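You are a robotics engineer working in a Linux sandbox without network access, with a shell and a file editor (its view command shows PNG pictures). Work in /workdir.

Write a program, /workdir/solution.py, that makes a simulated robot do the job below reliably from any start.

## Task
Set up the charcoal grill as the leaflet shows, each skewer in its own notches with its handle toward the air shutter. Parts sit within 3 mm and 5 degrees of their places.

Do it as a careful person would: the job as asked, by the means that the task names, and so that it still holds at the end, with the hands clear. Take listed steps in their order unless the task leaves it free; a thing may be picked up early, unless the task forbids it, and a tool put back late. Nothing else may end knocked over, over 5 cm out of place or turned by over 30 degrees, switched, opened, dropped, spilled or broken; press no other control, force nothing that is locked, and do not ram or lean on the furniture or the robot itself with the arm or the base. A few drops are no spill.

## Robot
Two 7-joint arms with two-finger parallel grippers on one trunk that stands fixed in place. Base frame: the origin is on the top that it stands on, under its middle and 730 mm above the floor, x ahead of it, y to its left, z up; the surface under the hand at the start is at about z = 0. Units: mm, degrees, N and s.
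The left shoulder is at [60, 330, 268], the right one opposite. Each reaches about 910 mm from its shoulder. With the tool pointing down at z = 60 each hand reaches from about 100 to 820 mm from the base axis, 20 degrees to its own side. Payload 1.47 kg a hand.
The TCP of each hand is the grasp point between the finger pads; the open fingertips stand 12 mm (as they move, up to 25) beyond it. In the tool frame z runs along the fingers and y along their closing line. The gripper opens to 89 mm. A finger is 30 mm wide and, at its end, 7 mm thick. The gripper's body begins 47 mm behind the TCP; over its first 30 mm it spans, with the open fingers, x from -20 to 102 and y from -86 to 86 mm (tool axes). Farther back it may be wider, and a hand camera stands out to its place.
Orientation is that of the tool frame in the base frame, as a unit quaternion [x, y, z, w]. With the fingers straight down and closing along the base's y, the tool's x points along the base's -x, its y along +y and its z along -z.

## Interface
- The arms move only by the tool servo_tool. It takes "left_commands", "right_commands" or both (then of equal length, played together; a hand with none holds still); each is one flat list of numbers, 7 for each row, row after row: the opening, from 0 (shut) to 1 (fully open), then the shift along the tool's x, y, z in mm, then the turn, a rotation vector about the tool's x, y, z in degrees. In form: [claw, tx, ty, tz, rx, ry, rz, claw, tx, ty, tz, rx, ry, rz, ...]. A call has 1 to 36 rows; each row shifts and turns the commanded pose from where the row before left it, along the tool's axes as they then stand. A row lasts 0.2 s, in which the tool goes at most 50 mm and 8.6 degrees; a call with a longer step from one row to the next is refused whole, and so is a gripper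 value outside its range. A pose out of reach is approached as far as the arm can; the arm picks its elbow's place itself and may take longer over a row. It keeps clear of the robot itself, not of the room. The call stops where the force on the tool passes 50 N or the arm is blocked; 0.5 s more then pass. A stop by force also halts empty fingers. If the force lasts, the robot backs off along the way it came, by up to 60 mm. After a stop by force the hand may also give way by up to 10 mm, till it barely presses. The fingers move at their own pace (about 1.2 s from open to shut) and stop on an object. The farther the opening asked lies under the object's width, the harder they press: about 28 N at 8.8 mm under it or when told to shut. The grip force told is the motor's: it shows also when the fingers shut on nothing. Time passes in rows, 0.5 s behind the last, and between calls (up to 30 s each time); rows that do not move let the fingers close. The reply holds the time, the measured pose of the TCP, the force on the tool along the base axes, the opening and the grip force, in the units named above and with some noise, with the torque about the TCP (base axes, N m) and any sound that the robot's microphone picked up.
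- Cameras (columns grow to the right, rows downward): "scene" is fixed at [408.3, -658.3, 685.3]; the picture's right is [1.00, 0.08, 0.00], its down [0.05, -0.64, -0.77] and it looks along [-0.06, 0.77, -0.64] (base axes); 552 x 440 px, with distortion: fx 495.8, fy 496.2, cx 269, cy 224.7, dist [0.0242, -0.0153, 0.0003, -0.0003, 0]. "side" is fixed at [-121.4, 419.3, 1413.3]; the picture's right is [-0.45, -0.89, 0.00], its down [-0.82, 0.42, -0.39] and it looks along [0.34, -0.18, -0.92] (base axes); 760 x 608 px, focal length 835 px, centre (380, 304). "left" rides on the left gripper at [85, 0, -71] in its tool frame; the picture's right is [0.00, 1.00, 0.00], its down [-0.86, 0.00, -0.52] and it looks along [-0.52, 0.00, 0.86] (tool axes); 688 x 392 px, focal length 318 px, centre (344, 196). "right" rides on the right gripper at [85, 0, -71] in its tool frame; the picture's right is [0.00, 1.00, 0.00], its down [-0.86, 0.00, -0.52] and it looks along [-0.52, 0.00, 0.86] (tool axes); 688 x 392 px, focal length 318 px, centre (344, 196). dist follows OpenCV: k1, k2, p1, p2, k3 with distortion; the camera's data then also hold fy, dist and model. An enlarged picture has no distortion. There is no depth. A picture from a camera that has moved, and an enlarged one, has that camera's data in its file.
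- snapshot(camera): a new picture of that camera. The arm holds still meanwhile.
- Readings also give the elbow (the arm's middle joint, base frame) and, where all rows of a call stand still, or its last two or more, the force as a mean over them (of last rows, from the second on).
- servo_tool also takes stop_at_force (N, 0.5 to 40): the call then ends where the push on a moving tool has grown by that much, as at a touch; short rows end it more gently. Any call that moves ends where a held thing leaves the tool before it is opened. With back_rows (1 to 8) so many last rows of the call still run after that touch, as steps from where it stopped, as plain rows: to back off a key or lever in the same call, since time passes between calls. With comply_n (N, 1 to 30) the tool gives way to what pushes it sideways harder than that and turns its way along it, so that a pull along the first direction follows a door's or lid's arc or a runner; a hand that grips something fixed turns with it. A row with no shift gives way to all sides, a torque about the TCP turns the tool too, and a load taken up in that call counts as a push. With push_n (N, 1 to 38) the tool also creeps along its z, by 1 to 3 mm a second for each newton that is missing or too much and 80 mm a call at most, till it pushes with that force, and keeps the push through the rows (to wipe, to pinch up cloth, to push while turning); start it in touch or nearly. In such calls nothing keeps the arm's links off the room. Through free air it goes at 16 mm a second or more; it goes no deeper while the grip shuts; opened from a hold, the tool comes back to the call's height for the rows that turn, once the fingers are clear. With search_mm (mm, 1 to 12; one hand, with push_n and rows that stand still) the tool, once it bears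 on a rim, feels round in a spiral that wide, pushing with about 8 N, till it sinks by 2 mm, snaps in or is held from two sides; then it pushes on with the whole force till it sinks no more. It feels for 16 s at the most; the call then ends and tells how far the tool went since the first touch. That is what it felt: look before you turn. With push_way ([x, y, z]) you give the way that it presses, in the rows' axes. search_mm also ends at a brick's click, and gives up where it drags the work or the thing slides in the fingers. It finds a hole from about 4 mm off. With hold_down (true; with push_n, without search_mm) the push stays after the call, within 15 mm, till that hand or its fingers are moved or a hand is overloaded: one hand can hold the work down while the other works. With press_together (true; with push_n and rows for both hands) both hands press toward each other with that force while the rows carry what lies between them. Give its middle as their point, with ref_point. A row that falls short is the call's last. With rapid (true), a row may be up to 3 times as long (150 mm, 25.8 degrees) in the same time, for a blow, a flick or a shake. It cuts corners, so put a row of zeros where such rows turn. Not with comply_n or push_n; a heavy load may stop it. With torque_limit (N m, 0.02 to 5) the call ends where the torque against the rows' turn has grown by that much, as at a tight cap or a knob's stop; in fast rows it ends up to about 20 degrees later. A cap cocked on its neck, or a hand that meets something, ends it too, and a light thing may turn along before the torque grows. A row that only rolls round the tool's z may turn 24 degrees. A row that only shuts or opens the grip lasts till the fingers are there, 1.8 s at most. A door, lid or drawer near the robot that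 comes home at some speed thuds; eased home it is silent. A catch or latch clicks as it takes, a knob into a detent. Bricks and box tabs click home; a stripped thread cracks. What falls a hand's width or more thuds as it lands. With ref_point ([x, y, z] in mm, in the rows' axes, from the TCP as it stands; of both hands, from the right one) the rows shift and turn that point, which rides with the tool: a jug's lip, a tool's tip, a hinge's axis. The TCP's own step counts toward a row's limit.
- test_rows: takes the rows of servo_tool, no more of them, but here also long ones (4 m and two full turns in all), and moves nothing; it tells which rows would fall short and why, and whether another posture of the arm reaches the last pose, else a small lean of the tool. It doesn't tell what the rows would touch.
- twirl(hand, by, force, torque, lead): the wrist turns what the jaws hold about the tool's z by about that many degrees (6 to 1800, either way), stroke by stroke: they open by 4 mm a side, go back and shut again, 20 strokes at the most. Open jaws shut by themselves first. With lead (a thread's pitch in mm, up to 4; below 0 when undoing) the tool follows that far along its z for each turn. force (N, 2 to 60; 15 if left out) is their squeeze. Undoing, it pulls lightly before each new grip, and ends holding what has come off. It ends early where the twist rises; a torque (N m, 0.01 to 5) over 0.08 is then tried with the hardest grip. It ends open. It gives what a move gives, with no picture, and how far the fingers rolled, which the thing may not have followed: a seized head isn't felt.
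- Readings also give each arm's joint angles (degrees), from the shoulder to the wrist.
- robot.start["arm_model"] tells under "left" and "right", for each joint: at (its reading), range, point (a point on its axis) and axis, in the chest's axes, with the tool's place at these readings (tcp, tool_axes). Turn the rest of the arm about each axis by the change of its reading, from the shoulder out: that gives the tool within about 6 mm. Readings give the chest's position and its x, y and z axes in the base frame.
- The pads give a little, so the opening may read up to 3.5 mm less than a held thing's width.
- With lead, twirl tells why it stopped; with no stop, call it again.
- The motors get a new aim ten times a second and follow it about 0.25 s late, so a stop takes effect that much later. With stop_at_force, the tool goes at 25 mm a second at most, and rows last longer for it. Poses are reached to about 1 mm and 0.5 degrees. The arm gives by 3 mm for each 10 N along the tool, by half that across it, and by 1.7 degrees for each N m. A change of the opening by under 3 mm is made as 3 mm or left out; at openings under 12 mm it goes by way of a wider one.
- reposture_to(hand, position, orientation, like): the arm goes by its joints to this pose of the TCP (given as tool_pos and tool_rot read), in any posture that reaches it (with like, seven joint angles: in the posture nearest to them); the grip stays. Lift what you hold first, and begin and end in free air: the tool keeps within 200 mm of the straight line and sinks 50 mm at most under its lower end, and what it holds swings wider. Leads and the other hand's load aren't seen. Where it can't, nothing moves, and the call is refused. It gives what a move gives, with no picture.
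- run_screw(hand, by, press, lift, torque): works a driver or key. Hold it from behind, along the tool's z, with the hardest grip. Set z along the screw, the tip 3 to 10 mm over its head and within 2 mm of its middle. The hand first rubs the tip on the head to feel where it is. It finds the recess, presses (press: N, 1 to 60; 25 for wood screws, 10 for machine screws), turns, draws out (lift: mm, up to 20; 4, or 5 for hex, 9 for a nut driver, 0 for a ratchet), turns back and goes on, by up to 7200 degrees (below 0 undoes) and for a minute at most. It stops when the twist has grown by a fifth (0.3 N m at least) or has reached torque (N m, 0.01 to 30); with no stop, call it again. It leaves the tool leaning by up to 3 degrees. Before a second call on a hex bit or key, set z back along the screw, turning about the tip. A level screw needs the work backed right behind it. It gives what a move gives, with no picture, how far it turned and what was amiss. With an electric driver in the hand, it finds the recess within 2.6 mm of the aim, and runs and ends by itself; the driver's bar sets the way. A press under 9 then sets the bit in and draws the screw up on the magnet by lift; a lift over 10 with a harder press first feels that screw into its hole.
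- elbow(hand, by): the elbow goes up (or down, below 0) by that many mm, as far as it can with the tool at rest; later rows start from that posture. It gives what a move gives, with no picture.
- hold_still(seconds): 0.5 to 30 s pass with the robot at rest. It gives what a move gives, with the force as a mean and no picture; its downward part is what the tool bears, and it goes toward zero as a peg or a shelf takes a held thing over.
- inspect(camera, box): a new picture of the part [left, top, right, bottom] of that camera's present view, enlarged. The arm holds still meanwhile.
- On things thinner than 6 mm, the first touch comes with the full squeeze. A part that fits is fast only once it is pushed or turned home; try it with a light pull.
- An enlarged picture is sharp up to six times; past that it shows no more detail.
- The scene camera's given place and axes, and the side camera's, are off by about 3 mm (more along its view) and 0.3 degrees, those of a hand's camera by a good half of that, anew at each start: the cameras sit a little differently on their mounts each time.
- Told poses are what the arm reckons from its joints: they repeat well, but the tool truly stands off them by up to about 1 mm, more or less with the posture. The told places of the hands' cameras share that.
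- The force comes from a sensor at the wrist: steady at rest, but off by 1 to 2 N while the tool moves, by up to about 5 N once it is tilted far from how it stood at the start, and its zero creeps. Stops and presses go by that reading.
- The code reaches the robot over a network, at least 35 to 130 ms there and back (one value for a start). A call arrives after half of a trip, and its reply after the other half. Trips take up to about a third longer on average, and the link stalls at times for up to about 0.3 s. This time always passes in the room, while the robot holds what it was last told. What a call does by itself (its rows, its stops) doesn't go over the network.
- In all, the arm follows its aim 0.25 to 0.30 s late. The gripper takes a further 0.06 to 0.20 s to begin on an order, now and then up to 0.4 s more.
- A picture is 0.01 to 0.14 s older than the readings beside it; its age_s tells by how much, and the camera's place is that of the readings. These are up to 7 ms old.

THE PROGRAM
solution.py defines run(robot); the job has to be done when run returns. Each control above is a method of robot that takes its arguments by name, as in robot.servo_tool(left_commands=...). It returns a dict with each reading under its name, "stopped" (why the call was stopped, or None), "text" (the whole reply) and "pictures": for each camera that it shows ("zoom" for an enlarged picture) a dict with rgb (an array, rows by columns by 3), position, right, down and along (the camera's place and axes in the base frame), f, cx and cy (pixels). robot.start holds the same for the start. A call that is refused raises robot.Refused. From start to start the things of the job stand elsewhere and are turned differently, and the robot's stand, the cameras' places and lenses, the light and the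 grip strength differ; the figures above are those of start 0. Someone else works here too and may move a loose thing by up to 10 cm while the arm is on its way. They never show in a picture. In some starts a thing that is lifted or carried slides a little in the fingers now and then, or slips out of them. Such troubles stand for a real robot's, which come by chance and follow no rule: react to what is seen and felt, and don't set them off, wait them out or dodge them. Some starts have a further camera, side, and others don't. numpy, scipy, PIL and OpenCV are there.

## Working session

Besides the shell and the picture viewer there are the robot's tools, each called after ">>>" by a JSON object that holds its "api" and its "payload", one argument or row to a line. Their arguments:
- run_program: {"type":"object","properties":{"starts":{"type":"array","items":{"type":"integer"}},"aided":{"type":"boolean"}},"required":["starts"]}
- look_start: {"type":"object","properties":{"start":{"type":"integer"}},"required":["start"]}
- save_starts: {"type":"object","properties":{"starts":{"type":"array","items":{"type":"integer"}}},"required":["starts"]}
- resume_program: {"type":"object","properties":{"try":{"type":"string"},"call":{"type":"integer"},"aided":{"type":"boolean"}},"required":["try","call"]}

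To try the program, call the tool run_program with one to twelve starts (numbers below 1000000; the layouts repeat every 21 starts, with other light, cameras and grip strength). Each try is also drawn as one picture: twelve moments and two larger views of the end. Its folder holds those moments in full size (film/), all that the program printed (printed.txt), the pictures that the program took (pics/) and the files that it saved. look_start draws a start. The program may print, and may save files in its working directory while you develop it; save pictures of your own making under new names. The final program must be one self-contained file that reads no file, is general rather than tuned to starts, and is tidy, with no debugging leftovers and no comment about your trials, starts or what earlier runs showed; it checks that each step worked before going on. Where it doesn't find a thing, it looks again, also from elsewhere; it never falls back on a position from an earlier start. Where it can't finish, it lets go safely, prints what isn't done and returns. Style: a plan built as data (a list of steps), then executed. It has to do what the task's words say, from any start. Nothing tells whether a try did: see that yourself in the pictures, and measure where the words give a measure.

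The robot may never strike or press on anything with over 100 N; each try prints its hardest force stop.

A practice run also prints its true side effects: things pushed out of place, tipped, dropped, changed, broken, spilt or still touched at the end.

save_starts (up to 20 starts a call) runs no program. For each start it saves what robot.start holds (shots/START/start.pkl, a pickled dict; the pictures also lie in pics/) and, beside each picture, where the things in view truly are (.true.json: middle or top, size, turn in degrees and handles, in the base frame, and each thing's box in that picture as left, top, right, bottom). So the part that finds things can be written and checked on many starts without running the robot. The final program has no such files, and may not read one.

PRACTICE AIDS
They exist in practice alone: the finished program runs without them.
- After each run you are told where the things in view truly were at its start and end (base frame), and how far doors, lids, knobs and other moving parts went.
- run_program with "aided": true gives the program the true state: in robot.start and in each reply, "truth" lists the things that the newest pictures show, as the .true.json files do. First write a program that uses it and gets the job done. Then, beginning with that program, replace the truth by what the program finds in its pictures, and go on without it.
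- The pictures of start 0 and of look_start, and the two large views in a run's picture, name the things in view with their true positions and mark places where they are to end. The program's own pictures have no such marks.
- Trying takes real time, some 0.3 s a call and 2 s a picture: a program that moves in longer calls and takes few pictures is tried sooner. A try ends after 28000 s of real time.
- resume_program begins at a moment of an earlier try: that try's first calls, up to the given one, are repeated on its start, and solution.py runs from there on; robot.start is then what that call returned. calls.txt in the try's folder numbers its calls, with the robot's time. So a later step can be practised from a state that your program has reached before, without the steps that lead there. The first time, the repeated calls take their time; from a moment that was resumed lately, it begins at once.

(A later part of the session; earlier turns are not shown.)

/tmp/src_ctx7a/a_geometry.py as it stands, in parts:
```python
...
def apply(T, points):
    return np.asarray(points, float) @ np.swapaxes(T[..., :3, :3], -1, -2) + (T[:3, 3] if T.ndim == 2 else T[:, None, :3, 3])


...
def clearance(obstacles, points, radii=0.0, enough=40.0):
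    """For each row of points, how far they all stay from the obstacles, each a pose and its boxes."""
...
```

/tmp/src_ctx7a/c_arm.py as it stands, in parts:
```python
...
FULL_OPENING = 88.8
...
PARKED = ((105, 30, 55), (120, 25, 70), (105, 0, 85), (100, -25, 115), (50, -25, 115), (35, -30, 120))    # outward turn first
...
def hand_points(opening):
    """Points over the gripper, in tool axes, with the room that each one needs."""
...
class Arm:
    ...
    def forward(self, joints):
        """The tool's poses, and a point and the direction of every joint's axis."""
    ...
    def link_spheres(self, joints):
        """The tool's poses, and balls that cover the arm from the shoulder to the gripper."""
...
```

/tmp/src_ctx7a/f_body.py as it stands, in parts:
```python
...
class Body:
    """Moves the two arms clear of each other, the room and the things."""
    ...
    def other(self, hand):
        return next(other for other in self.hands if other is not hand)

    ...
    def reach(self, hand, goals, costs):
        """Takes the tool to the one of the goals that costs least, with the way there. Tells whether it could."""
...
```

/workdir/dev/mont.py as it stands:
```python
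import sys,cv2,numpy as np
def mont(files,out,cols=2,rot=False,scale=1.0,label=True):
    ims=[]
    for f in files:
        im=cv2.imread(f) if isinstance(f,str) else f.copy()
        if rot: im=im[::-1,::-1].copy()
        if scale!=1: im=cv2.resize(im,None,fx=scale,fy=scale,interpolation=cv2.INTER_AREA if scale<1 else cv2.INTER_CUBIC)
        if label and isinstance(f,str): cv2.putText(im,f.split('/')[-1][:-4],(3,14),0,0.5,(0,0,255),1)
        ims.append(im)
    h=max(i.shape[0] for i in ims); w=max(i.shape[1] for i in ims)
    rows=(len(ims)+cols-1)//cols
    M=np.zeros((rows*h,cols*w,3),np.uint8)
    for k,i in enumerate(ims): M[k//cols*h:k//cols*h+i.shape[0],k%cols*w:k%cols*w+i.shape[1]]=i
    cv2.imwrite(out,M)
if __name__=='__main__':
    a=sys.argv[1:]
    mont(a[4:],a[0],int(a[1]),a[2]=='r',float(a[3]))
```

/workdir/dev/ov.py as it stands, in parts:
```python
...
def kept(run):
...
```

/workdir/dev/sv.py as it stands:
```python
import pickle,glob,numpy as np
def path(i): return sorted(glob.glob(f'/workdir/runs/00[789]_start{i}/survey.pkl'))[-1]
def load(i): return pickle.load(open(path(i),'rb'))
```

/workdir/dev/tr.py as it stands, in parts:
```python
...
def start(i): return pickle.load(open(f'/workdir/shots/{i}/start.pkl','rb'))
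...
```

```bash
cd /workdir; cat src/f_body.py; sed -n 60,121p src/c_arm.py
```

```text
# ---------------------------------------------------------------- moving

# The arms travel above the low air, where a thing may have been moved to, and until the leaflet is found, above the far air.
LOW_AIR = (AS_IS, np.array([box((130, 900), 900, (0, 135))]))
FAR_AIR = (AS_IS, np.array([box((480, 900), 900, (0, 280))]))
LIGHT = 0.7         # N; the least squeeze that holds anything


def surroundings(right, left, back):
    """The walls and the next table's things, for a table with its ends at these y and its far edge at this x."""
    return [(AS_IS, np.array([b])) for b in (box((back - 7, 1200), 2000, (0, 1500)), box(1000, (left + 225, 2000), (0, 1500)),
                                             box((20, 1000), (right - 250, -2000), (0, 370)))]


class Trouble(Exception):
    """A try at a step went wrong; the step can be tried again."""
    tries = 1       # how many tries it uses up


class Lost(Trouble):
    tries = 4


class Refusal(Trouble):
    """The robot did not take a call."""


class Hand:
    """One arm with its gripper and its camera."""

    def __init__(self, name, start):
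        self.name, self.side = name, 1 if name == 'left' else -1
        self.arm = Arm(start['arm_model'][name], np.array(start['chest position']))
        self.mount, self.table_colour = CAMERA, None
        self.asked = FULL_OPENING
        self.load = self.grasp = None       # the thing held, and by which grasp
        self.grip = self.taken = None       # its pose in the tool frame now, and as it was taken
        self.read(start)

    def read(self, reply):
        self.tool = frame(reply[self.name + '_tool_pos'], *Rotation.from_quat(reply[self.name + '_tool_rot']).as_matrix().T)
        self.joints = np.array(reply[self.name + '_joint angles'])
        self.opening, self.squeeze = reply[self.name + '_grip_width'], reply[self.name + '_grip_force']
        self.force, self.moment = np.array(reply[self.name + '_ft_force']), np.array(reply[self.name + '_moment'])
        if self.load:
            self.load.pose = self.tool @ self.grip

    def pinches(self, grasp, squeeze):
        return grasp.width / 2 < self.opening < grasp.width + 3 and squeeze > LIGHT


class Body:
    """Moves the two arms clear of each other, the room and the things."""

    def __init__(self, robot):
        self.robot = robot
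        self.hands = [Hand(name, robot.start) for name in ('left', 'right')]
        self.things = []
        self.walls = surroundings(-410, 490, NEAREST_WALL)
        self.keep_off = [FAR_AIR, LOW_AIR]

    def other(self, hand):
        return next(other for other in self.hands if other is not hand)

    def holder(self, thing):
        return next((hand for hand in self.hands if hand.load is thing), None)

    def send(self, control, **arguments):
        """Calls a control of the robot and takes in its readings. Returns why it was stopped, or None."""
        try:
            reply = getattr(self.robot, control)(**arguments)
        except self.robot.Refused as reason:
            raise Refusal(f'{control} was refused: {reason}') from reason
        for hand in self.hands:
            hand.read(reply)
        trace(self, control, arguments, reply)  #D
        return reply['stopped']

    def call(self, control, **arguments):
        """As send, and makes sure that no load has been lost."""
        stopped = self.send(control, **arguments)
        for hand in self.hands:
            doubtful = hand.load and (not hand.pinches(hand.grasp, hand.squeeze) or 'left the tool' in (stopped or ''))
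            if doubtful and not hand.pinches(hand.grasp, 2.6 * self.mean_squeeze(hand)):
                thing, hand.load = hand.load, None
                thing.pose, thing.fallen = pose(thing.middle * [1, 1, 0]) @ thing.kind.rests[0], True
                raise Trouble(f'the {thing.name} slipped out of the fingers')
        return stopped

    def mean_squeeze(self, hand):
        readings = []
        while len(readings) < 2 or len(readings) < 5 and max(readings) < 5:
            self.send('hold_still', seconds=0.5)
            readings.append(hand.squeeze)
        note('squeeze', readings, hand.opening)  #D
        return np.mean(readings)

    def gaps(self, hand, joints, opening, other_joints=None, ignoring=(), avoiding=()):
        """For each posture, how far the gripper with its load and the arm are from the things, and both from the other arm."""
        other = self.other(hand)
        obstacles = [TABLE, TRUNK, other.arm.column, *self.walls, *avoiding,
                     *solids(thing for thing in self.things if thing is not hand.load and thing not in ignoring)]
        points, radii = hand_points(round(opening))
        if hand.load and hand.load not in ignoring:
            carried = apply(hand.grip, hand.load.kind.shape.points)
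            points, radii = np.vstack([points, carried]), np.r_[radii, np.zeros(len(carried))]
        tools, balls, sizes = hand.arm.link_spheres(joints)
        other_tool, other_balls, _ = other.arm.link_spheres(other.joints if other_joints is None else other_joints)
        obstacles.append((other_tool[0], GRIPPER))
        points = apply(tools, points)
        return np.array([clearance(obstacles + [hand.arm.column], points, radii), clearance(obstacles, balls, sizes),
                         np.minimum(ball_gaps(points[:, ::5], 10, other_balls[0], sizes), ball_gaps(balls, sizes, other_balls[0], sizes))])

    def room(self, hand, joints):
        """For each posture on a journey, the least distance from everything."""
        return self.gaps(hand, joints, hand.opening, avoiding=self.keep_off).min(0)

    def route(self, hand, goal):
        """The postures of the shortest free way that is found to the goal posture, or None."""
        @lru_cache(None)
        def free(a, b):
            steps = np.linspace(a, b, int(np.abs(np.subtract(b, a)).max() / 3) + 2)
            gaps = self.room(hand, steps)
            ramp = np.arange(len(steps)) * 2
            return (gaps >= np.minimum(np.minimum(gaps[0] + ramp, gaps[-1] + ramp[::-1]) - 2.5, 18)).all()

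        def higher(joints):
            tool = hand.arm.forward(joints)[0][0]
            postures, strains = hand.arm.solve([raised(tool, by) for by in (70, 150, 250)], joints)
            folded = [np.r_[joints[0], lean, 0, bend, 0, 180 - lean - bend, joints[6]] for lean, bend in FOLDED]
            return [tuple(q) for q in (joints, *postures[strains < np.inf], *folded)]

        if self.gaps(hand, goal, hand.opening).min() < -3:
            return None
        if free(tuple(hand.joints), tuple(goal)):
            return [goal]
        starts, ends = higher(hand.joints), higher(goal)
        ways = [(starts[0], a, b, ends[0]) for a in starts for b in ends]
        ways += [(starts[0], tuple(np.add(a, b) / 2), ends[0]) for a, b in zip(starts[:0:-1], ends[:0:-1])]
        ways += [(starts[0], (*a[:6], b[6]), ends[0]) for a, b in ((starts[0], ends[0]), (ends[0], starts[0]))]
        for way in sorted(ways, key=lambda way: norm(np.diff(way, axis=0) * EFFORT, axis=1).sum()):
            if all(self.room(hand, q)[0] > 18 for q in way[1:-1] if q not in (way[0], way[-1])) and all(map(free, way, way[1:])):
                return [np.array(b) for a, b in zip(way, way[1:]) if a != b]
        return None

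    def travel(self, hand, goal, joints=None):
        """Takes the tool to a pose by way of free air, in the given posture or the usual one.

        If it meets something, it goes back and keeps off that spot from then on."""
        if joints is None:
            joints, strain = (values[0] for values in hand.arm.solve(goal))
            if strain == np.inf:
                raise Trouble(f'the {hand.name} arm does not reach there')
        way = self.route(hand, joints)
        if way is None:
            raise Trouble(f'the {hand.name} arm has no free way')
        stations = []
        for a, b in zip([hand.joints, *way], way):
            stations += list(np.linspace(a, b, int(np.abs((b - a) * EFFORT).max() / 60) + 2)[1:])
        for station in stations:
            before = hand.joints
            stopped = self.swing(hand, station, goal if station is stations[-1] else None)
            if stopped:
                if 'left the tool' not in stopped:
                    self.keep_off.append((hand.tool, GRIPPER))
                    self.swing(hand, before)
                raise Trouble(f'the {hand.name} arm was stopped on its way: {stopped}')

    def swing(self, hand, joints, tool=None):
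        """Takes the arm to a posture near by, and the tool to just this pose. Returns why it was stopped, or None."""
        T = hand.arm.forward(joints)[0][0] if tool is None else tool
        try:
            return self.call('reposture_to', hand=hand.name, position=T[:3, 3].tolist(), like=joints.tolist(),
                             orientation=Rotation.from_matrix(T[:3, :3]).as_quat().tolist())
        except Refusal:
            note('refused')  #D
            return self.follow(hand, [*hand.arm.forward(np.linspace(hand.joints, joints, 8)[1:-1])[0], T])

    def follow(self, hand, poses, step=20.0, **options):
        """Moves the tool along straight lines through the poses, step mm a row. Returns why it was stopped, or None."""
        rows = []
        before = hand.tool  #D
        for A, B in zip([hand.tool, *poses], poses):
            whole = offset(A, B)
            count = max(1, math.ceil(max(norm(whole[:3]) / step, norm(whole[3:]) / 6)))
            between = [A @ nudge(whole * i / count) for i in range(count + 1)]
            rows += [[hand.asked / FULL_OPENING, *offset(a, b)] for a, b in zip(between, between[1:])]
        for first in range(0, len(rows), 36):
            stopped = self.call('servo_tool', **{hand.name + '_commands': np.ravel(rows[first:first + 36]).tolist()}, **options)
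            landed(hand, before, poses[-1], stopped, options)  #D
            if stopped:
                return stopped
        return None

    def move(self, hand, goal, step=20.0, **options):
        """Moves the tool straight through what should be free air."""
        stopped = self.follow(hand, [goal], step, **options)
        if stopped:
            raise Trouble(f'the {hand.name} arm was stopped: {stopped}')
        error = offset(hand.tool, goal)
        if norm(error[:3]) > 4 or norm(error[3:]) > 3:
            raise Trouble(f'the {hand.name} arm falls short')

    def adjust(self, hand, goal):
        """Takes out what is left of the arm's own error."""
        for _ in range(4):
            error = offset(hand.tool, goal)
            if norm(error[:3]) > 0.7 or norm(error[3:]) > 0.3:
                self.move(hand, goal)

    def press(self, hand, goal, step):
        """Moves the tool level to a goal while it presses lightly down."""
        self.follow(hand, [goal], step, push_n=3, push_way=(-hand.tool[2, :3]).tolist())

    def feel_down(self, hand):
        """Presses the load lightly down and feels round until it sinks in."""
        self.call('servo_tool', **{hand.name + '_commands': [hand.asked / FULL_OPENING, 0, 0, 0, 0, 0, 0] * 3},
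                  push_n=4, search_mm=3, push_way=(-hand.tool[2, :3]).tolist())

    def set_fingers(self, hand, opening):
        hand.asked = opening
        self.call('servo_tool', **{hand.name + '_commands': [opening / FULL_OPENING, 0, 0, 0, 0, 0, 0]})

    def parking(self, hand):
        """The posture in which an arm is out of the other one's way and sight."""
        postures = np.array([(hand.arm.sense * hand.side * turn, lean, 0, bend, 0, 180 - lean - bend, hand.joints[6])
                             for turn, lean, bend in PARKED])
        room = clearance(self.walls, apply(hand.arm.forward(postures)[0], hand_points(FULL_OPENING)[0]))
        return postures[np.argmax(np.minimum(room, 30))]

    def park(self, hand):
        joints = self.parking(hand)
        if np.abs(joints - hand.joints).max() > 10:
            self.travel(hand, hand.arm.forward(joints)[0][0], joints)

    def reach(self, hand, goals, costs):
        """Takes the tool to the one of the goals that costs least, with the way there. Tells whether it could."""
        joints, strains = hand.arm.solve(goals)
        totals = costs + strains + norm((joints - hand.joints) * EFFORT, axis=1) / 80
        for i in np.argsort(totals)[:25]:
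            if totals[i] < np.inf and self.room(hand, joints[i])[0] > 18 and self.route(hand, joints[i]):
                self.travel(hand, goals[i], joints[i])
                return True
        return False

    def forward(self, joints):
        """The tool's poses, and a point and the direction of every joint's axis."""
        turns = np.radians(np.atleast_2d(joints) - self.reading)[..., None, None]
        T = np.tile(np.eye(4), (len(turns), 1, 1))
        points, axes = [], []
        for i, (point, axis) in enumerate(zip(self.points, self.axes)):
            K, R = np.cross(np.eye(3), axis), T[:, :3, :3].copy()
            points.append(R @ point + T[:, :3, 3])
            axes.append(R @ axis)
            T[:, :3, :3] = R @ (np.eye(3) + np.sin(turns[:, i]) * K + (1 - np.cos(turns[:, i])) * (K @ K))
            T[:, :3, 3] = points[-1] - T[:, :3, :3] @ point
        return T @ self.tool, np.stack(points, 1), np.stack(axes, 1)

    def solve(self, goals, near=None):
        """Joint angles for the goals, with the elbow up, and the strain of each posture (inf: out of reach)."""
        goals = np.reshape(goals, (-1, 4, 4))
        if near is None:
            wrist = goals[:, :3, 3] - 247 * goals[:, :3, 2] - self.shoulder
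            q = np.tile([0., -20, 0, 120, 0, 80, 0], (len(goals), 1))
            q[:, 0] = self.sense * np.degrees(np.arctan2(wrist[:, 1], wrist[:, 0]))
            D = np.swapaxes(self.forward(q)[0][:, :3, :3], 1, 2) @ goals[:, :3, :3]
            q[:, 6] = self.sense * np.degrees(np.arctan2(D[:, 1, 0] - D[:, 0, 1], D[:, 0, 0] + D[:, 1, 1]))
        else:
            q = np.array(np.broadcast_to(near, (len(goals), 7)))
        for i in range(30):
            T, points, axes = self.forward(q)
            turn = Rotation.from_matrix(goals[:, :3, :3] @ np.swapaxes(T[:, :3, :3], 1, 2)).as_rotvec()
            error = np.hstack([goals[:, :3, 3] - T[:, :3, 3], 250 * turn])[..., None]
            Jt = np.radians(np.concatenate([np.cross(axes, T[:, None, :3, 3] - points), 250 * axes], 2))
            J = np.swapaxes(Jt, 1, 2)
            inverse = Jt @ inv(J @ Jt + 0.03 * np.eye(6))
            wish = (-q * [0, 0, 0.6, 0, 0, 0, 0] + 2 * (np.clip(q, self.low + 8, self.high - 8) - q) * [1, 1, 1, 1, 1, 1, 0])
            wish = wish[..., None] * (i < 25)
            step = (inverse @ (error - J @ wish) + wish)[..., 0]
            q += step / np.maximum(1, np.abs(step).max(1, keepdims=True) / 25)
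            q[:, :6] = np.clip(q[:, :6], self.low[:6], self.high[:6])
        if near is None:
            q[:, 6] = (q[:, 6] + 180) % 360 - 180
        spare = np.minimum(q - self.low, self.high - q)
        strain = ((np.maximum([30, 20, 30, 12, 30, 30, 35] - spare, 0) / [20, 12, 20, 8, 20, 20, 20]) ** 2).sum(1)
        strain += (np.maximum(50 - q[:, 3], 0) / 15) ** 2 + (np.maximum(25 - q[:, 5], 0) / 20) ** 2
        strain += (q[:, 2] / 60) ** 2 + (q[:, 4] / 90) ** 2
        reached = (norm(error[..., 0], axis=1) < 0.5) & (spare.min(1) > 1.5) & (spare[:, 6] > 10) & (q[:, 3] > 30)
        return q, np.where(reached, strain, np.inf)

    def link_spheres(self, joints):
        """The tool's poses, and balls that cover the arm from the shoulder to the gripper."""
        T, points, axes = self.forward(joints)
        shoulder, elbow, wrist = points[:, 1], points[:, 3], points[:, 5]
        forearm = axes[:, 4] * np.sign(((wrist - elbow) * axes[:, 4]).sum(1, keepdims=True))
        balls = [(shoulder + 80 * self.sense * axes[:, 1], 30), ((shoulder + elbow) / 2, 100), (elbow, 110)]
        balls += [(wrist - back * forearm, radius) for back, radius in ((0, 75), (70, 80), (140, 85), (210, 75), (280, 80))]
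        balls += [(T[:, :3, 3] - back * T[:, :3, 2], 52) for back in (170, 215, 260)]
        return T, np.stack([b[0] for b in balls], 1), np.array([b[1] for b in balls], float)


def view(eye, target, toward):
    """The tool's pose that looks from eye at target, with the fingers on the side of the heading toward."""
    along = unit(np.subtract(target, eye))
    right = unit(np.cross(pose(z=toward)[:3, 0], along))
    return frame(eye, right, np.cross(along, right), along) @ inv(CAMERA)
```

```bash
cd /workdir; sed -n 18,29p runs/056_start136/log.txt | cut -c1-200; grep -E "^(10[2-8]|16[2-4]|22[1-3]) " runs/056_start136/replies.txt | sed -E 's/left_tool_pos.*right_tool_pos/ R/' | cut -c1-700
```

```text
[83 176s] choose air shutter right 2 0 cost 10.6 pick [0.4 2.1] put [7.3 7.3]
[86 183s] from above [ 0.26  0.03 -0.36 -0.03 -0.15 -0.34]
[90 192s] before grasp [ 0.21 -0.27 -0.22 -0.35 -0.05 -0.32] 0.3
[95 198s] at grasp [-0.37  0.31 -0.6  -0.13 -0.27  0.2 ] [-0.3 -0.1  0.2]
[98 203s] squeeze [26.6, 27.1] 63.5
[101 206s] in hand [0.54 0.54 0.09] [-0.47 -0.78 -0.27] 0.29 0 [-0.1 -0.2 -1.3]
[103 213s] refused
[106 218s] in hand [0.34 0.3  0.16] [-0.47 -0.78 -0.27] 0.21 0 [ 1.  -0.1 -0.8]
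[106 218s] grill [ 0.17  0.41 -0.02  0.01  0.   -0.09] 0.34
[107 219s] TROUBLE the right arm falls short
[114 238s] laid [ 0.19  3.52  2.48  0.33  0.1  -0.02]
[130 269s] seen grill [254.7 240.2   0.2] -107.0 up [-0.  0.  1.] 0.32
102 servo_tool {'right_commands': (12, [0.0, -2.44, -0.03, -9.28, -0.0, -0.0, -0.0])} clock: 209.2 |  R: [594.6, 0.2, 188.0] | right_tool_rot: [0.844, 0.521, -0.11, 0.066] | right_ft_force: [-0.2, 0.0, -1.3] | right_moment: [0.04, -0.03, 0.01] | right_grip_width: 63.5 | right_grip_force: 26.7 | right_joint angles: [34.0, 50.3, 1.0, 47.7, -7.6, 95.0, -28.4] | right_elbow: [273.9, -184.0, 415.1] | right joints allow a turn about the tool's z of: [220.0, -150.0] | chest position: [0.1, -0.0, 268.2] | chest axes: [[1.0, 0.0, 0.0], [0.0, 1.0, 0.0], [0.0, 0.0, 1.0]]
103 reposture_to {'hand': 'right'} clock: 213.3 |  R: [181.0, 262.4, 399.5] | right_tool_rot: [0.131, 0.866, 0.071, -0.477] | right_ft_force: [1.1, 0.0, -0.9] | right_moment: [-0.06, 0.02, 0.03] | right_grip_width: 63.8 | right_grip_force: 27.0 | right_joint angles: [58.2, 31.9, -0.6, 61.8, 56.4, 100.8, -101.4] | right_elbow: [166.1, -161.1, 488.9] | chest position: [0.1, -0.0, 268.2] | chest axes: [[1.0, 0.0, 0.0], [0.0, 1.0, 0.0], [0.0, 0.0, 1.0]]
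104 servo_tool {'right_commands': (14, [0.0, -8.68, 1.8, 5.39, -0.05, 0.12, -0.05])} clock: 216.3 |  R: [183.4, 269.1, 295.0] | right_tool_rot: [0.13, 0.865, 0.074, -0.479] | right_ft_force: [1.0, -0.1, -0.7] | right_moment: [-0.06, -0.01, 0.02] | right_grip_width: 63.8 | right_grip_force: 26.9 | right_joint angles: [58.4, 33.5, 0.5, 74.6, 55.2, 91.6, -112.8] | right_elbow: [167.0, -154.9, 483.1] | right hand out of reach, approached as far as the arm can: row 11 (row 11: the arm would meet the other arm; short by 11.0 mm and 0.0 degrees) | right joints allow a turn about the tool's z of: [0.0, -10.0] | chest position: [0.1, -0.0, 268.2] | chest axes: [[1.0, 0.0, 0.0], [0.0, 1.0, 0.0], [0.0,
105 hold_still {'seconds': 0.7} clock: 217.6 |  R: [183.5, 269.1, 295.2] | right_tool_rot: [0.13, 0.865, 0.074, -0.479] | right_ft_force: [1.0, -0.1, -0.8] | right_mean force: [0.93, -0.06, -0.74] | right_moment: [-0.06, 0.0, 0.02] | right_grip_width: 63.8 | right_grip_force: 26.8 | right_joint angles: [58.4, 33.5, 0.5, 74.6, 55.2, 91.6, -112.8] | right_elbow: [167.0, -154.9, 483.1] | chest position: [0.1, -0.0, 268.2] | chest axes: [[1.0, 0.0, 0.0], [0.0, 1.0, 0.0], [0.0, 0.0, 1.0]]
107 servo_tool {'right_commands': (28, [0.0, -4.12, -0.27, 2.58, 0.01, -0.01, 0.0]), 'stop_at_force': 8} clock: 218.8 |  R: [183.5, 269.1, 294.9] | right_tool_rot: [0.13, 0.865, 0.074, -0.479] | right_ft_force: [1.0, -0.1, -0.8] | right_moment: [-0.06, 0.0, 0.02] | right_grip_width: 63.8 | right_grip_force: 26.4 | right_joint angles: [58.4, 33.5, 0.5, 74.6, 55.2, 91.5, -112.8] | right_elbow: [167.0, -154.9, 483.1] | right hand out of reach, approached as far as the arm can: row 1 (row 1: the arm would meet the other arm; short by 4.0 mm and 0.0 degrees) | right joints allow a turn about the tool's z of: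 [0.0, -10.0] | chest position: [0.1, -0.0, 268.2] | chest axes: [[1.0, 0.0, 0.0], [0.0, 1
108 servo_tool {'right_commands': (1, [0.0, -0.0, 0.0, -0.0, -0.0, 0.0, 0.0])} clock: 219.7 |  R: [183.5, 269.1, 294.8] | right_tool_rot: [0.13, 0.865, 0.074, -0.479] | right_ft_force: [0.9, -0.1, -0.7] | right_mean force: [0.95, -0.05, -0.72] | right_moment: [-0.06, -0.02, 0.02] | right_grip_width: 63.8 | right_grip_force: 27.4 | right_joint angles: [58.4, 33.5, 0.5, 74.7, 55.2, 91.5, -112.8] | right_elbow: [167.0, -154.9, 483.1] | right joints allow a turn about the tool's z of: [0.0, -10.0] | chest position: [0.1, -0.0, 268.2] | chest axes: [[1.0, 0.0, 0.0], [0.0, 1.0, 0.0], [0.0, 0.0, 1.0]]
162 hold_still {'seconds': 0.7} clock: 333.0 |  R: [180.9, 263.7, 291.4] | right_tool_rot: [0.135, 0.895, 0.062, -0.42] | right_ft_force: [0.8, 0.2, -0.7] | right_mean force: [0.78, 0.19, -0.76] | right_moment: [-0.08, 0.0, 0.04] | right_grip_width: 63.8 | right_grip_force: 27.4 | right_joint angles: [59.5, 30.4, 2.0, 76.3, 47.8, 87.8, -110.0] | right_elbow: [156.9, -162.0, 493.9] | chest position: [0.1, -0.0, 268.2] | chest axes: [[1.0, 0.0, 0.0], [0.0, 1.0, 0.0], [0.0, 0.0, 1.0]]
164 servo_tool {'right_commands': (27, [0.0, -3.72, -0.03, 3.11, -0.0, -0.01, -0.01]), 'stop_at_force': 8} clock: 334.2 |  R: [180.9, 263.7, 291.4] | right_tool_rot: [0.135, 0.895, 0.062, -0.42] | right_ft_force: [0.9, 0.2, -0.8] | right_moment: [-0.07, 0.02, 0.04] | right_grip_width: 63.8 | right_grip_force: 27.8 | right_joint angles: [59.5, 30.4, 2.0, 76.3, 47.8, 87.8, -110.0] | right_elbow: [156.9, -162.0, 493.9] | right hand out of reach, approached as far as the arm can: row 1 (row 1: the arm would meet the other arm; short by 5.0 mm and 0.0 degrees) | right joints allow a turn about the tool's z of: [0.0, -20.0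] | chest position: [0.1, -0.0, 268.2] | chest axes: [[1.0, 0.0, 0.0], [0.0,
221 hold_still {'seconds': 0.7} clock: 449.6 |  R: [179.8, 264.3, 297.0] | right_tool_rot: [0.14, 0.923, 0.054, -0.355] | right_ft_force: [0.9, 0.1, -0.5] | right_mean force: [0.79, 0.02, -0.58] | right_moment: [-0.06, 0.01, 0.04] | right_grip_width: 63.8 | right_grip_force: 27.6 | right_joint angles: [62.6, 28.6, 1.0, 75.1, 41.1, 85.9, -105.9] | right_elbow: [144.8, -164.0, 499.7] | chest position: [0.1, -0.0, 268.2] | chest axes: [[1.0, 0.0, 0.0], [0.0, 1.0, 0.0], [0.0, 0.0, 1.0]]
223 servo_tool {'right_commands': (27, [0.0, -3.34, -0.03, 3.62, 0.0, -0.01, -0.0]), 'stop_at_force': 8} clock: 450.7 |  R: [179.8, 264.3, 297.0] | right_tool_rot: [0.14, 0.923, 0.054, -0.355] | right_ft_force: [0.7, 0.0, -0.5] | right_moment: [-0.04, 0.0, 0.02] | right_grip_width: 63.8 | right_grip_force: 27.3 | right_joint angles: [62.6, 28.6, 1.0, 75.1, 41.1, 85.9, -105.9] | right_elbow: [144.8, -164.0, 499.7] | right hand out of reach, approached as far as the arm can: row 1 (row 1: the arm would meet the other arm; short by 5.0 mm and 0.0 degrees) | right joints allow a turn about the tool's z of: [130.0, -30.0] | chest position: [0.1, -0.0, 268.2] | chest axes: [[1.0, 0.0, 0.0], [0.0, 
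```

```bash
cd /workdir; cat dev/t_meet.py; cat dev/t_meet2.py; grep -c "would meet" runs/*/replies.txt | grep -v ":0"; grep -ho "row [0-9]*: the [a-z ']*;" runs/*/replies.txt | sed 's/row [0-9]*: //' | sort | uniq -c
```

```text
from lib import *
import glob,re
class Fake:
    class Refused(Exception): pass
    def __init__(s,d): s.start=d
d=pickle.load(open('shots/0/start.pkl','rb')); b=Body(Fake(d))
def parse(l,n): return np.array(eval(re.search(n+r'_joint angles: (\[[^\]]*\])',l)[1]))
rows=[]
for f in sorted(glob.glob('runs/0[345]*/replies.txt')):
    if int(f[5:8])<30: continue
    for l in open(f):
        if 'servo_tool' not in l[:20]: continue
        m=re.search(r'(left|right) hand out of reach.*?\(row \d+: ([^;)]*)',l)
        n='left' if 'left_commands' in l[:45] else 'right'
        if not m and np.random.rand()>.25: continue
        h=b.hands[n=='right']; o=b.other(h); q,oq=parse(l,n),parse(l,o.name)
        T,balls,sz=h.arm.link_spheres(q); P,r=hand_points(40); P=apply(T,P); _,ob,_=o.arm.link_spheres(oq)
        g=[clearance([o.arm.column],P,r,200.)[0],clearance([o.arm.column],balls,sz,200.)[0],ball_gaps(P[:,::5],10,ob[0],sz)[0],ball_gaps(balls,sz,ob[0],sz)[0],
           clearance([h.arm.column],P,r,200.)[0],clearance([TRUNK],P,r,200.)[0],clearance([TRUNK],balls,sz,200.)[0]]
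        rows.append((f.split('/')[1],l.split()[0],n,m[2] if m else '',np.round(g),T[0][:3,3].round(),q.round()))
for r in rows:
    if r[3]: print(*r)
ok=[r for r in rows if not r[3]]
for k in range(7):
    print(k,[(int(r[4][k]),r[0][4:]+':'+r[1]) for r in sorted(ok,key=lambda r:r[4][k])[:6]])
from lib import *
import glob,re
class Fake:
    class Refused(Exception): pass
    def __init__(s,d): s.start=d
d=pickle.load(open('shots/0/start.pkl','rb')); b=Body(Fake(d))
def parse(l,n): return np.array(eval(re.search(n+r'_joint angles: (\[[^\]]*\])',l)[1]))
rows=[]
for f in sorted(glob.glob('runs/0[345]*/replies.txt')):
    if int(f[5:8])<30: continue
    for l in open(f):
        if 'servo_tool' not in l[:20]: continue
        m=re.search(r'(left|right) hand out of reach.*?\(row \d+: ([^;)]*)',l)
        n='left' if 'left_commands' in l[:45] else 'right'
        h=b.hands[n=='right']; o=b.other(h); q,oq=parse(l,n),parse(l,o.name)
        pos=np.array(eval(re.search(n+r'_tool_pos: (\[[^\]]*\])',l)[1]))
        if norm(pos-o.arm.shoulder)>380: continue
        w=float(re.search(n+r'_grip_width: ([-\d.]*)',l)[1])
        T,balls,sz=h.arm.link_spheres(q); P,r=hand_points(round(max(w,0))); P=apply(T,P)[0]; _,pts,axes=o.arm.forward(oq)
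        rows.append((f.split('/')[1][4:]+':'+l.split()[0],bool(m),P,balls[0],sz,pts[0,1],axes[0,1],o.name,oq))
pickle.dump(rows,open('/tmp/meet.pkl','wb'))
print(len(rows), b.hands[0].arm.points[:4], b.hands[0].arm.axes[:2], b.hands[1].arm.points[:4], b.hands[1].arm.axes[:2])
for r in rows:
    if r[1]: print(r[0],r[7],r[8][:2],r[6].round(2),[int((norm(r[2]-r[5]-s*r[6],axis=1)).min()) for s in (-80,-40,0,40,80)],[int((norm(r[3]-r[5]-s*r[6],axis=1)-r[4]).min()) for s in (-80,0,80)])
for s in (-80,-40,0,40,80):
    print(s,sorted((int((norm(r[2]-r[5]-s*r[6],axis=1)).min()),r[0]) for r in rows if not r[1])[:6])
runs/010_start3/replies.txt:2
runs/013_start0/replies.txt:6
runs/016_start0/replies.txt:1
runs/016_start11/replies.txt:2
runs/016_start16/replies.txt:3
runs/032_start100/replies.txt:1
runs/038_start24/replies.txt:1
runs/042_start27/replies.txt:4
runs/042_start30/replies.txt:1
runs/049_start9/replies.txt:1
runs/051_start111/replies.txt:2
runs/051_start115/replies.txt:5
runs/055_start121/replies.txt:1
runs/056_start136/replies.txt:13
     43 the arm would meet the other arm;
```

```bash
cd /workdir; cat > dev/t_meet3.py <<'E'
from lib import *
import glob,re
class Fake:
    class Refused(Exception): pass
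    def __init__(s,d): s.start=d
d=pickle.load(open('shots/0/start.pkl','rb')); b=Body(Fake(d))
def parse(l,n): return np.array(eval(re.search(n+r'_joint angles: (\[[^\]]*\])',l)[1]))
rows=[]
for f in sorted(glob.glob('runs/0*/replies.txt')):
    for l in open(f):
        if 'servo_tool' not in l[:20] or 'left_joint' not in l or 'right_joint' not in l: continue
        m=re.search(r'(left|right) hand out of reach.*?\(row \d+: ([^;)]*)',l)
        n='left' if 'left_commands' in l[:45] else 'right'
        h=b.hands[n=='right']; o=b.other(h)
        pos=np.array(eval(re.search(n+r'_tool_pos: (\[[^\]]*\])',l)[1]))
        if norm(pos-o.arm.shoulder)>400 and not m: continue
        q,oq=parse(l,n),parse(l,o.name)
        w=float(re.search(n+r'_grip_width: ([-\d.]*)',l)[1])
        rows.append((f.split('/')[1]+':'+l.split()[0],bool(m),n,q,oq,w))
pickle.dump(rows,open('/tmp/meet3.pkl','wb')); print(len(rows))
for name,m,n,q,oq,w in rows:
    if not m: continue
    h=b.hands[n=='right']; o=b.other(h)
    T,balls,sz=h.arm.link_spheres(q); P,r=hand_points(round(max(w,0))); P=apply(T,P); _,ob,_=o.arm.link_spheres(oq)
    g=norm(P[0][:,None]-ob[0],axis=-1)-sz; i,j=np.unravel_index(g.argmin(),g.shape)
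    g2=norm(balls[0][:,None]-ob[0],axis=-1)-sz-sz[:,None]; i2,j2=np.unravel_index(g2.argmin(),g2.shape)
    print(name,n,'tcp',T[0][:3,3].round(),'z',T[0][:3,2].round(2),'oq',oq[:4].round(),'col',clearance([o.arm.column],P,r,200.).round(),clearance([o.arm.column],balls,sz,200.).round(),'hand-ball',j,g.min().round(),'ball-ball',i2,j2,g2.min().round())
E
dev/py dev/t_meet3.py
```

```text
2304
010_start3:345 right tcp [254. 305. 194.] z [-0.  0. -1.] oq [-94.  -0. -10.  85.] col [64.] [82.] hand-ball 0 26.0 ball-ball 3 1 42.0
010_start3:346 right tcp [254. 305. 194.] z [-0.  0. -1.] oq [-94.  -0. -10.  85.] col [64.] [82.] hand-ball 0 26.0 ball-ball 3 1 42.0
013_start0:120 right tcp [219. 188. 237.] z [-0.11 -0.06 -0.99] oq [-73.   0. -32.  85.] col [44.] [109.] hand-ball 0 36.0 ball-ball 8 1 91.0
013_start0:129 right tcp [216. 187. 242.] z [-0.11 -0.06 -0.99] oq [-73.   0. -32.  85.] col [42.] [109.] hand-ball 0 38.0 ball-ball 8 1 89.0
013_start0:138 right tcp [220. 188. 236.] z [-0.11 -0.07 -0.99] oq [-73.   0. -32.  85.] col [44.] [108.] hand-ball 0 35.0 ball-ball 8 1 91.0
013_start0:147 right tcp [221. 190. 236.] z [-0.12 -0.06 -0.99] oq [-73.   0. -32.  85.] col [44.] [109.] hand-ball 0 35.0 ball-ball 8 1 92.0
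013_start0:156 right tcp [222. 189. 236.] z [-0.11 -0.07 -0.99] oq [-73.   0. -32.  85.] col [45.] [109.] hand-ball 0 36.0 ball-ball 8 1 92.0
013_start0:165 right tcp [221. 189. 236.] z [-0.12 -0.07 -0.99] oq [-73.   0. -32.  85.] col [44.] [109.] hand-ball 0 35.0 ball-ball 8 1 91.0
016_start0:116 right tcp [219. 206. 241.] z [-0.01 -0.16 -0.99] oq [-57.   0. -48.  85.] col [40.] [82.] hand-ball 0 32.0 ball-ball 9 1 55.0
016_start11:126 right tcp [350. 239. 224.] z [ 0.68  0.03 -0.73] oq [-78.  -0. -27.  85.] col [89.] [55.] hand-ball 0 63.0 ball-ball 10 1 20.0
016_start11:170 right tcp [350. 239. 215.] z [ 0.66  0.03 -0.75] oq [-78.  -0. -27.  85.] col [91.] [55.] hand-ball 0 63.0 ball-ball 10 1 24.0
016_start16:102 left tcp [ 212. -148.  313.] z [-0.01  0.07 -1.  ] oq [-48.  -0. -57.  85.] col [65.] [162.] hand-ball 1 45.0 ball-ball 8 1 110.0
016_start16:103 left tcp [ 212. -147.  313.] z [-0.01  0.07 -1.  ] oq [-48.  -0. -57.  85.] col [65.] [162.] hand-ball 1 46.0 ball-ball 8 1 110.0
016_start16:110 right tcp [213. 179. 187.] z [-0.13 -0.08 -0.99] oq [-50. -25.  -0. 115.] col [49.] [93.] hand-ball 0 27.0 ball-ball 9 1 80.0
032_start100:132 right tcp [209. 183. 255.] z [-0.14 -0.08 -0.99] oq [-50. -25.   0. 115.] col [45.] [116.] hand-ball 0 35.0 ball-ball 8 1 73.0
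038_start24:414 right tcp [272. 306. 212.] z [ 0.  0. -1.] oq [-104.   30.   -3.   55.] col [55.] [105.] hand-ball 0 26.0 ball-ball 8 0 99.0
042_start27:83 left tcp [ 260. -237.  186.] z [ 0.  0. -1.] oq [-104.   30.   -2.   55.] col [49.] [93.] hand-ball 0 22.0 ball-ball 8 0 105.0
042_start27:87 left tcp [ 259. -238.  184.] z [ 0. -0. -1.] oq [-104.   30.   -2.   55.] col [48.] [91.] hand-ball 0 21.0 ball-ball 8 0 103.0
042_start27:1600 right tcp [200. 313. 242.] z [-0.49  0.02 -0.87] oq [-105.   30.    1.   56.] col [50.] [118.] hand-ball 0 30.0 ball-ball 8 0 113.0
042_start27:1603 right tcp [195. 314. 190.] z [-0.49  0.02 -0.87] oq [-105.   30.    1.   56.] col [46.] [102.] hand-ball 0 26.0 ball-ball 8 0 81.0
042_start30:752 left tcp [ 202. -223.  207.] z [-0.15  0.08 -0.99] oq [-103.   30.   -3.   54.] col [34.] [69.] hand-ball 0 23.0 ball-ball 8 0 97.0
049_start9:154 left tcp [ 207. -221.  216.] z [-0.14  0.07 -0.99] oq [-101.   30.   -6.   56.] col [38.] [77.] hand-ball 0 25.0 ball-ball 8 0 104.0
051_start111:90 left tcp [ 262. -235.  184.] z [ 0.  0. -1.] oq [-103.   30.   -3.   55.] col [53.] [95.] hand-ball 0 25.0 ball-ball 8 0 107.0
051_start111:94 left tcp [ 261. -236.  182.] z [ 0.  0. -1.] oq [-103.   30.   -3.   55.] col [52.] [94.] hand-ball 0 24.0 ball-ball 8 0 105.0
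051_start115:102 right tcp [184. 269. 293.] z [-0.81  0.26 -0.52] oq [-103.   30.   -4.   55.] col [45.] [160.] hand-ball 0 25.0 ball-ball 8 0 167.0
051_start115:105 right tcp [184. 269. 293.] z [-0.82  0.25 -0.52] oq [-103.   30.   -4.   55.] col [45.] [160.] hand-ball 0 26.0 ball-ball 8 0 167.0
051_start115:163 right tcp [180. 265. 291.] z [-0.73  0.22 -0.64] oq [-104.   30.   -2.   55.] col [42.] [150.] hand-ball 0 24.0 ball-ball 8 0 164.0
051_start115:166 right tcp [180. 265. 291.] z [-0.73  0.22 -0.64] oq [-104.   30.   -2.   55.] col [41.] [150.] hand-ball 0 24.0 ball-ball 8 0 164.0
051_start115:224 right tcp [186. 264. 254.] z [-0.63  0.2  -0.75] oq [-104.   30.   -2.   55.] col [44.] [132.] hand-ball 0 29.0 ball-ball 8 0 144.0
055_start121:132 right tcp [153. 147. 203.] z [-0.17  0.   -0.99] oq [-50. -25.   0. 115.] col [53.] [94.] hand-ball 0 27.0 ball-ball 8 1 64.0
056_start136:104 right tcp [184. 269. 295.] z [-0.81  0.25 -0.53] oq [-103.   30.   -4.   55.] col [45.] [161.] hand-ball 0 26.0 ball-ball 8 0 167.0
056_start136:107 right tcp [184. 269. 295.] z [-0.81  0.25 -0.53] oq [-103.   30.   -4.   55.] col [45.] [161.] hand-ball 0 26.0 ball-ball 8 0 168.0
056_start136:161 right tcp [181. 264. 292.] z [-0.73  0.23 -0.64] oq [-104.   30.   -2.   55.] col [42.] [151.] hand-ball 0 26.0 ball-ball 8 0 165.0
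056_start136:164 right tcp [181. 264. 292.] z [-0.73  0.23 -0.64] oq [-104.   30.   -2.   55.] col [42.] [151.] hand-ball 0 26.0 ball-ball 8 0 165.0
056_start136:220 right tcp [180. 264. 297.] z [-0.64  0.2  -0.74] oq [-103.   30.   -3.   56.] col [42.] [144.] hand-ball 0 25.0 ball-ball 8 0 165.0
056_start136:223 right tcp [180. 264. 297.] z [-0.64  0.2  -0.74] oq [-103.   30.   -3.   56.] col [42.] [144.] hand-ball 0 25.0 ball-ball 8 0 165.0
056_start136:277 right tcp [180. 264. 285.] z [-0.73  0.22 -0.64] oq [-106.   30.    1.   56.] col [41.] [147.] hand-ball 0 25.0 ball-ball 8 0 162.0
056_start136:280 right tcp [180. 264. 286.] z [-0.73  0.22 -0.64] oq [-106.   30.    1.   56.] col [41.] [148.] hand-ball 0 25.0 ball-ball 8 0 163.0
056_start136:337 right tcp [179. 265. 299.] z [-0.64  0.19 -0.74] oq [-103.   30.   -3.   56.] col [40.] [144.] hand-ball 0 25.0 ball-ball 8 0 164.0
056_start136:340 right tcp [179. 265. 299.] z [-0.64  0.19 -0.75] oq [-103.   30.   -3.   56.] col [40.] [144.] hand-ball 0 25.0 ball-ball 8 0 165.0
056_start136:398 right tcp [180. 265. 293.] z [-0.73  0.22 -0.64] oq [-104.   30.   -2.   55.] col [42.] [150.] hand-ball 0 25.0 ball-ball 8 0 165.0
056_start136:401 right tcp [180. 265. 293.] z [-0.73  0.22 -0.64] oq [-104.   30.   -2.   55.] col [42.] [150.] hand-ball 0 25.0 ball-ball 8 0 165.0
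056_start136:698 right tcp [185. 260. 256.] z [-0.63  0.22 -0.75] oq [-103.   30.   -3.   55.] col [46.] [134.] hand-ball 0 29.0 ball-ball 8 0 148.0
```

```bash
cd /workdir; cat > dev/t_park.py <<'E'
from ov import *
import glob,collections
class Fake:
    class Refused(Exception): pass
    def __init__(s,d): s.start=d
d=pickle.load(open('shots/0/start.pkl','rb')); b=Body(Fake(d))
for h in b.hands:
    for turn,lean,bend in PARKED+((135,25,70),):
        q=np.array((h.arm.sense*h.side*turn,lean,0,bend,0,180-lean-bend,0.)); T,balls,_=h.arm.link_spheres(q)
        print(h.name,turn,lean,bend,'tcp',T[0][:3,3].round(),'housing',balls[0,0].round(),'elbow',balls[0,2].round())
for run in sorted(glob.glob('/workdir/runs/05[156]_*')):
    run=run.split('/')[-1]; e=kept(run)[-1]; b.walls=e['walls']; out=[]
    for h in b.hands:
        P=np.array([(h.arm.sense*h.side*turn,lean,0,bend,0,180-lean-bend,0.) for turn,lean,bend in PARKED])
        out.append(clearance(b.walls,apply(h.arm.forward(P)[0],hand_points(FULL_OPENING)[0])).round())
    print(run,int(run.split('start')[1])%21,e['bounds'],*out)
E
dev/py dev/t_park.py; cat dev/t_sim.py
```

```text
left 105 30 55 tcp [-96. 912. 356.] housing [137. 351. 268.] elbow [ 10. 515. 496.]
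left 120 25 70 tcp [-238.  846.  312.] housing [129. 370. 268.] elbow [-26. 479. 511.]
left 105 0 85 tcp [-60. 777. 421.] housing [137. 351. 268.] elbow [ 46. 381. 561.]
left 100 -25 115 tcp [  1. 667. 386.] housing [139. 344. 268.] elbow [ 73. 255. 556.]
left 50 -25 115 tcp [280. 592. 386.] housing [121. 279. 268.] elbow [ 11. 272. 556.]
left 35 -30 120 tcp [320. 512. 379.] housing [106. 264. 268.] elbow [-23. 272. 548.]
left 135 25 70 tcp [-361.  751.  312.] housing [117. 387. 268.] elbow [-61. 451. 511.]
right 105 30 55 tcp [ -96. -912.  356.] housing [ 137. -351.  268.] elbow [  10. -516.  496.]
right 120 25 70 tcp [-238. -846.  312.] housing [ 129. -370.  268.] elbow [ -26. -479.  511.]
right 105 0 85 tcp [ -60. -777.  421.] housing [ 137. -351.  268.] elbow [  46. -381.  561.]
right 100 -25 115 tcp [   1. -667.  387.] housing [ 139. -344.  268.] elbow [  73. -255.  556.]
right 50 -25 115 tcp [ 280. -592.  387.] housing [ 121. -279.  268.] elbow [  11. -272.  556.]
right 35 -30 120 tcp [ 320. -512.  379.] housing [ 106. -264.  268.] elbow [ -23. -272.  548.]
right 135 25 70 tcp [-361. -751.  312.] housing [ 117. -387.  268.] elbow [ -61. -451.  511.]
051_start108 3 (array([  20., -402.]), array([706., 878.])) [40. 40. 40. 40. 40. 40.] [40. 40. 40.  4. 25. 40.]
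051_start109 4 (array([  20., -402.]), array([702., 878.])) [40. 40. 40. 40. 40. 40.] [40. 40. 40.  4. 25. 40.]
051_start110 5 (array([  20., -402.]), array([702., 878.])) [40. 40. 40. 40. 40. 40.] [40. 40. 40.  4. 25. 40.]
051_start111 6 (array([  20., -402.]), array([702., 878.])) [40. 40. 40. 40. 40. 40.] [40. 40. 40.  4. 25. 40.]
051_start113 8 (array([  20., -454.]), array([706., 830.])) [40. 40. 40. 40. 40. 40.] [40. 40. 40. 23. 40. 40.]
051_start115 10 (array([  20., -402.]), array([702., 878.])) [40. 40. 40. 40. 40. 40.] [40. 40. 40.  4. 25. 40.]
051_start116 11 (array([  20., -402.]), array([702., 878.])) [40. 40. 40. 40. 40. 40.] [40. 40. 40.  4. 25. 40.]
051_start117 12 (array([  20., -502.]), array([706., 778.])) [-12.  40.  40.  40.  40.  40.] [40. 40. 40. 40. 40. 40.]
055_start118 13 (array([  20., -402.]), array([706., 882.])) [40. 40. 40. 40. 40. 40.] [40. 40. 40.  4. 25. 40.]
055_start119 14 (array([  20., -402.]), array([706., 878.])) [40. 40. 40. 40. 40. 40.] [40. 40. 40.  4. 25. 40.]
055_start120 15 (array([  20., -502.]), array([706., 778.])) [-12.  40.  40.  40.  40.  40.] [40. 40. 40. 40. 40. 40.]
055_start121 16 (array([  20., -802.]), array([722., 478.])) [-312. -238. -177.  -68.   25.   40.] [40. 40. 40. 40. 40. 40.]
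055_start122 17 (array([  20., -502.]), array([702., 778.])) [-12.  40.  40.  40.  40.  40.] [40. 40. 40. 40. 40. 40.]
055_start123 18 (array([  20., -402.]), array([702., 878.])) [40. 40. 40. 40. 40. 40.] [40. 40. 40.  4. 25. 40.]
055_start124 19 (array([  20., -402.]), array([702., 878.])) [40. 40. 40. 40. 40. 40.] [40. 40. 40.  4. 25. 40.]
055_start125 20 (array([  20., -502.]), array([706., 778.])) [-12.  40.  40.  40.  40.  40.] [40. 40. 40. 40. 40. 40.]
056_start126 0 (array([  20., -502.]), array([706., 778.])) [-12.  40.  40.  40.  40.  40.] [40. 40. 40. 40. 40. 40.]
056_start127 1 (array([  20., -402.]), array([706., 878.])) [40. 40. 40. 40. 40. 40.] [40. 40. 40.  4. 25. 40.]
056_start128 2 (array([  20., -402.]), array([702., 878.])) [40. 40. 40. 40. 40. 40.] [40. 40. 40.  4. 25. 40.]
056_start129 3 (array([  20., -402.]), array([702., 878.])) [40. 40. 40. 40. 40. 40.] [40. 40. 40.  4. 25. 40.]
056_start130 4 (array([  20., -402.]), array([706., 878.])) [40. 40. 40. 40. 40. 40.] [40. 40. 40.  4. 25. 40.]
056_start131 5 (array([  20., -402.]), array([702., 878.])) [40. 40. 40. 40. 40. 40.] [40. 40. 40.  4. 25. 40.]
056_start132 6 (array([  20., -402.]), array([706., 878.])) [40. 40. 40. 40. 40. 40.] [40. 40. 40.  4. 25. 40.]
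056_start134 8 (array([  20., -454.]), array([702., 830.])) [40. 40. 40. 40. 40. 40.] [40. 40. 40. 23. 40. 40.]
056_start136 10 (array([  20., -402.]), array([706., 878.])) [40. 40. 40. 40. 40. 40.] [40. 40. 40.  4. 25. 40.]
056_start137 11 (array([  20., -402.]), array([702., 878.])) [40. 40. 40. 40. 40. 40.] [40. 40. 40.  4. 25. 40.]
056_start138 12 (array([  20., -502.]), array([702., 778.])) [-12.  40.  40.  40.  40.  40.] [40. 40. 40. 40. 40. 40.]
056_start139 13 (array([  20., -402.]), array([702., 878.])) [40. 40. 40. 40. 40. 40.] [40. 40. 40.  4. 25. 40.]
"""kinematic dry run with perfect sight: t_sim.py LAYOUT[:SEED] ... (a seed scatters the loose parts and the grill anew)"""
from t_plan import *
import lib
class Sim:
    class Refused(Exception): pass
    def __init__(s,job): s.job=job; s.start=job.body.robot.start; s.q={h.name:h.joints.copy() for h in job.body.hands}; s.w={h.name:88.8 for h in job.body.hands}; s.T={h.name:h.tool for h in job.body.hands}; s.n=0; s.worst=[99,99,99]
    def reply(s):
        r={'stopped':None}; s.n+=1
        for n in s.q: r.update({n+'_tool_pos':s.T[n][:3,3],n+'_tool_rot':Rotation.from_matrix(s.T[n][:3,:3]).as_quat(),n+'_joint angles':s.q[n],n+'_grip_width':s.w[n],n+'_grip_force':20,n+'_ft_force':[0,0,0],n+'_moment':[0,0,0]})
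        return r
    def hold_still(s,seconds): return s.reply()
    def reposture_to(s,hand,position,orientation,like):
        s.q[hand]=np.array(like); s.T[hand]=frame(position,*Rotation.from_quat(orientation).as_matrix().T); return s.reply()
    def servo_tool(s,**k):
        h=next(h for h in s.job.body.hands if h.name+'_commands' in k); n=h.name; rows=np.reshape(k[n+'_commands'],(-1,7)); T=s.T[n]
        for r in rows: T=T@nudge(r[1:])
        q,st=h.arm.solve(T,s.q[n])
        if st[0]<np.inf: s.q[n]=q[0]; s.T[n]=T
        s.w[n]=max(rows[-1,0]*88.8,s.width if rows[-1,0]<.26 else 0) if not h.load else h.grasp.width
        return s.reply()
class Pic:
    def __init__(s,h): s.pose=h.tool@CAMERA
def scatter(job,seed):
    rng=np.random.default_rng(seed); lo,hi=job.eyes.low,job.eyes.high
    for t in [job.grill]+[t for t in job.things if t.kind.grasps]:
        if t is not job.grill and rng.random()<.4 and not (seed>=100 and t.kind.spills): continue
        for _ in range(500):
            if t is job.grill and seed>=100: break
            if t is job.grill: T=pose([*rng.uniform(-60,60,2),0])@t.pose@pose(z=rng.uniform(-8,8))
            else: T=pose([rng.uniform(130,660),rng.uniform(max(lo[1]+100,-600),min(hi[1]-100,620)),0],z=rng.uniform(0,360))@t.kind.sides[-1 if seed>=100 else 0]
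            ob=solids(o for o in job.things if o is not t)+[TRUNK]+[h.arm.column for h in job.body.hands]
            if clearance(ob,apply(T,t.kind.shape.points)[None])[0]>20 and (t is job.grill or T[0,3]<job.things[1].pose[0,3] or abs(T[1,3]-job.things[1].pose[1,3])>260): t.pose=T; break
def dry(a):
    i,*seed=map(int,a.split(':')); job=setup(i); sim=Sim(job); job.body.robot=sim; e=job.eyes; out=[]; t0=time.time()
    if seed: scatter(job,seed[0])
    lib.note=lambda *a: out.append(a); lib.print=lambda *a: out.append(('T',a[0]))
    e.picture=Pic; e.aligned=lambda p,t:p; e.review=lambda p:None; e.check=lambda t,p,d=2:(t.pose,.3 if p else 0,1); e.seek=lambda t,p,w,l=0:(.3*bool(p),t.pose); job.see_load=lambda h,p:None; job.in_place=lambda s,p,m:True; job.into_guides=lambda *a:True; lib.measure=lambda s,T,*a:(T,.3,1)
    take=job.take
    def tk(h,t,g): sim.width=g.width; take(h,t,g)
    job.take=tk; sim.width=0
    e.overview=lambda h:[]; e.sightings=lambda *a:[]
    job.carry_out(PLAN)
    ms=[(o[1].round().tolist(),round(o[2]),round(o[4],1)) for o in out if o[0]=='meeting']
    st=[f'{b[1][:4]}' for b,o in zip(out,out[1:]) if o[0]=='stage']; tr=Counter(o[1] for o in out if o[0]=='T')
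    sys.stdout.write(f'{a} done {len(job.parts)} calls {sim.n} staged {st} {dict(tr)} {[m[2] for m in ms]} {time.time()-t0:.0f}s\n'); sys.stdout.flush(); return job
if __name__=='__main__':
    for a in sys.argv[1:]: dry(a)
```

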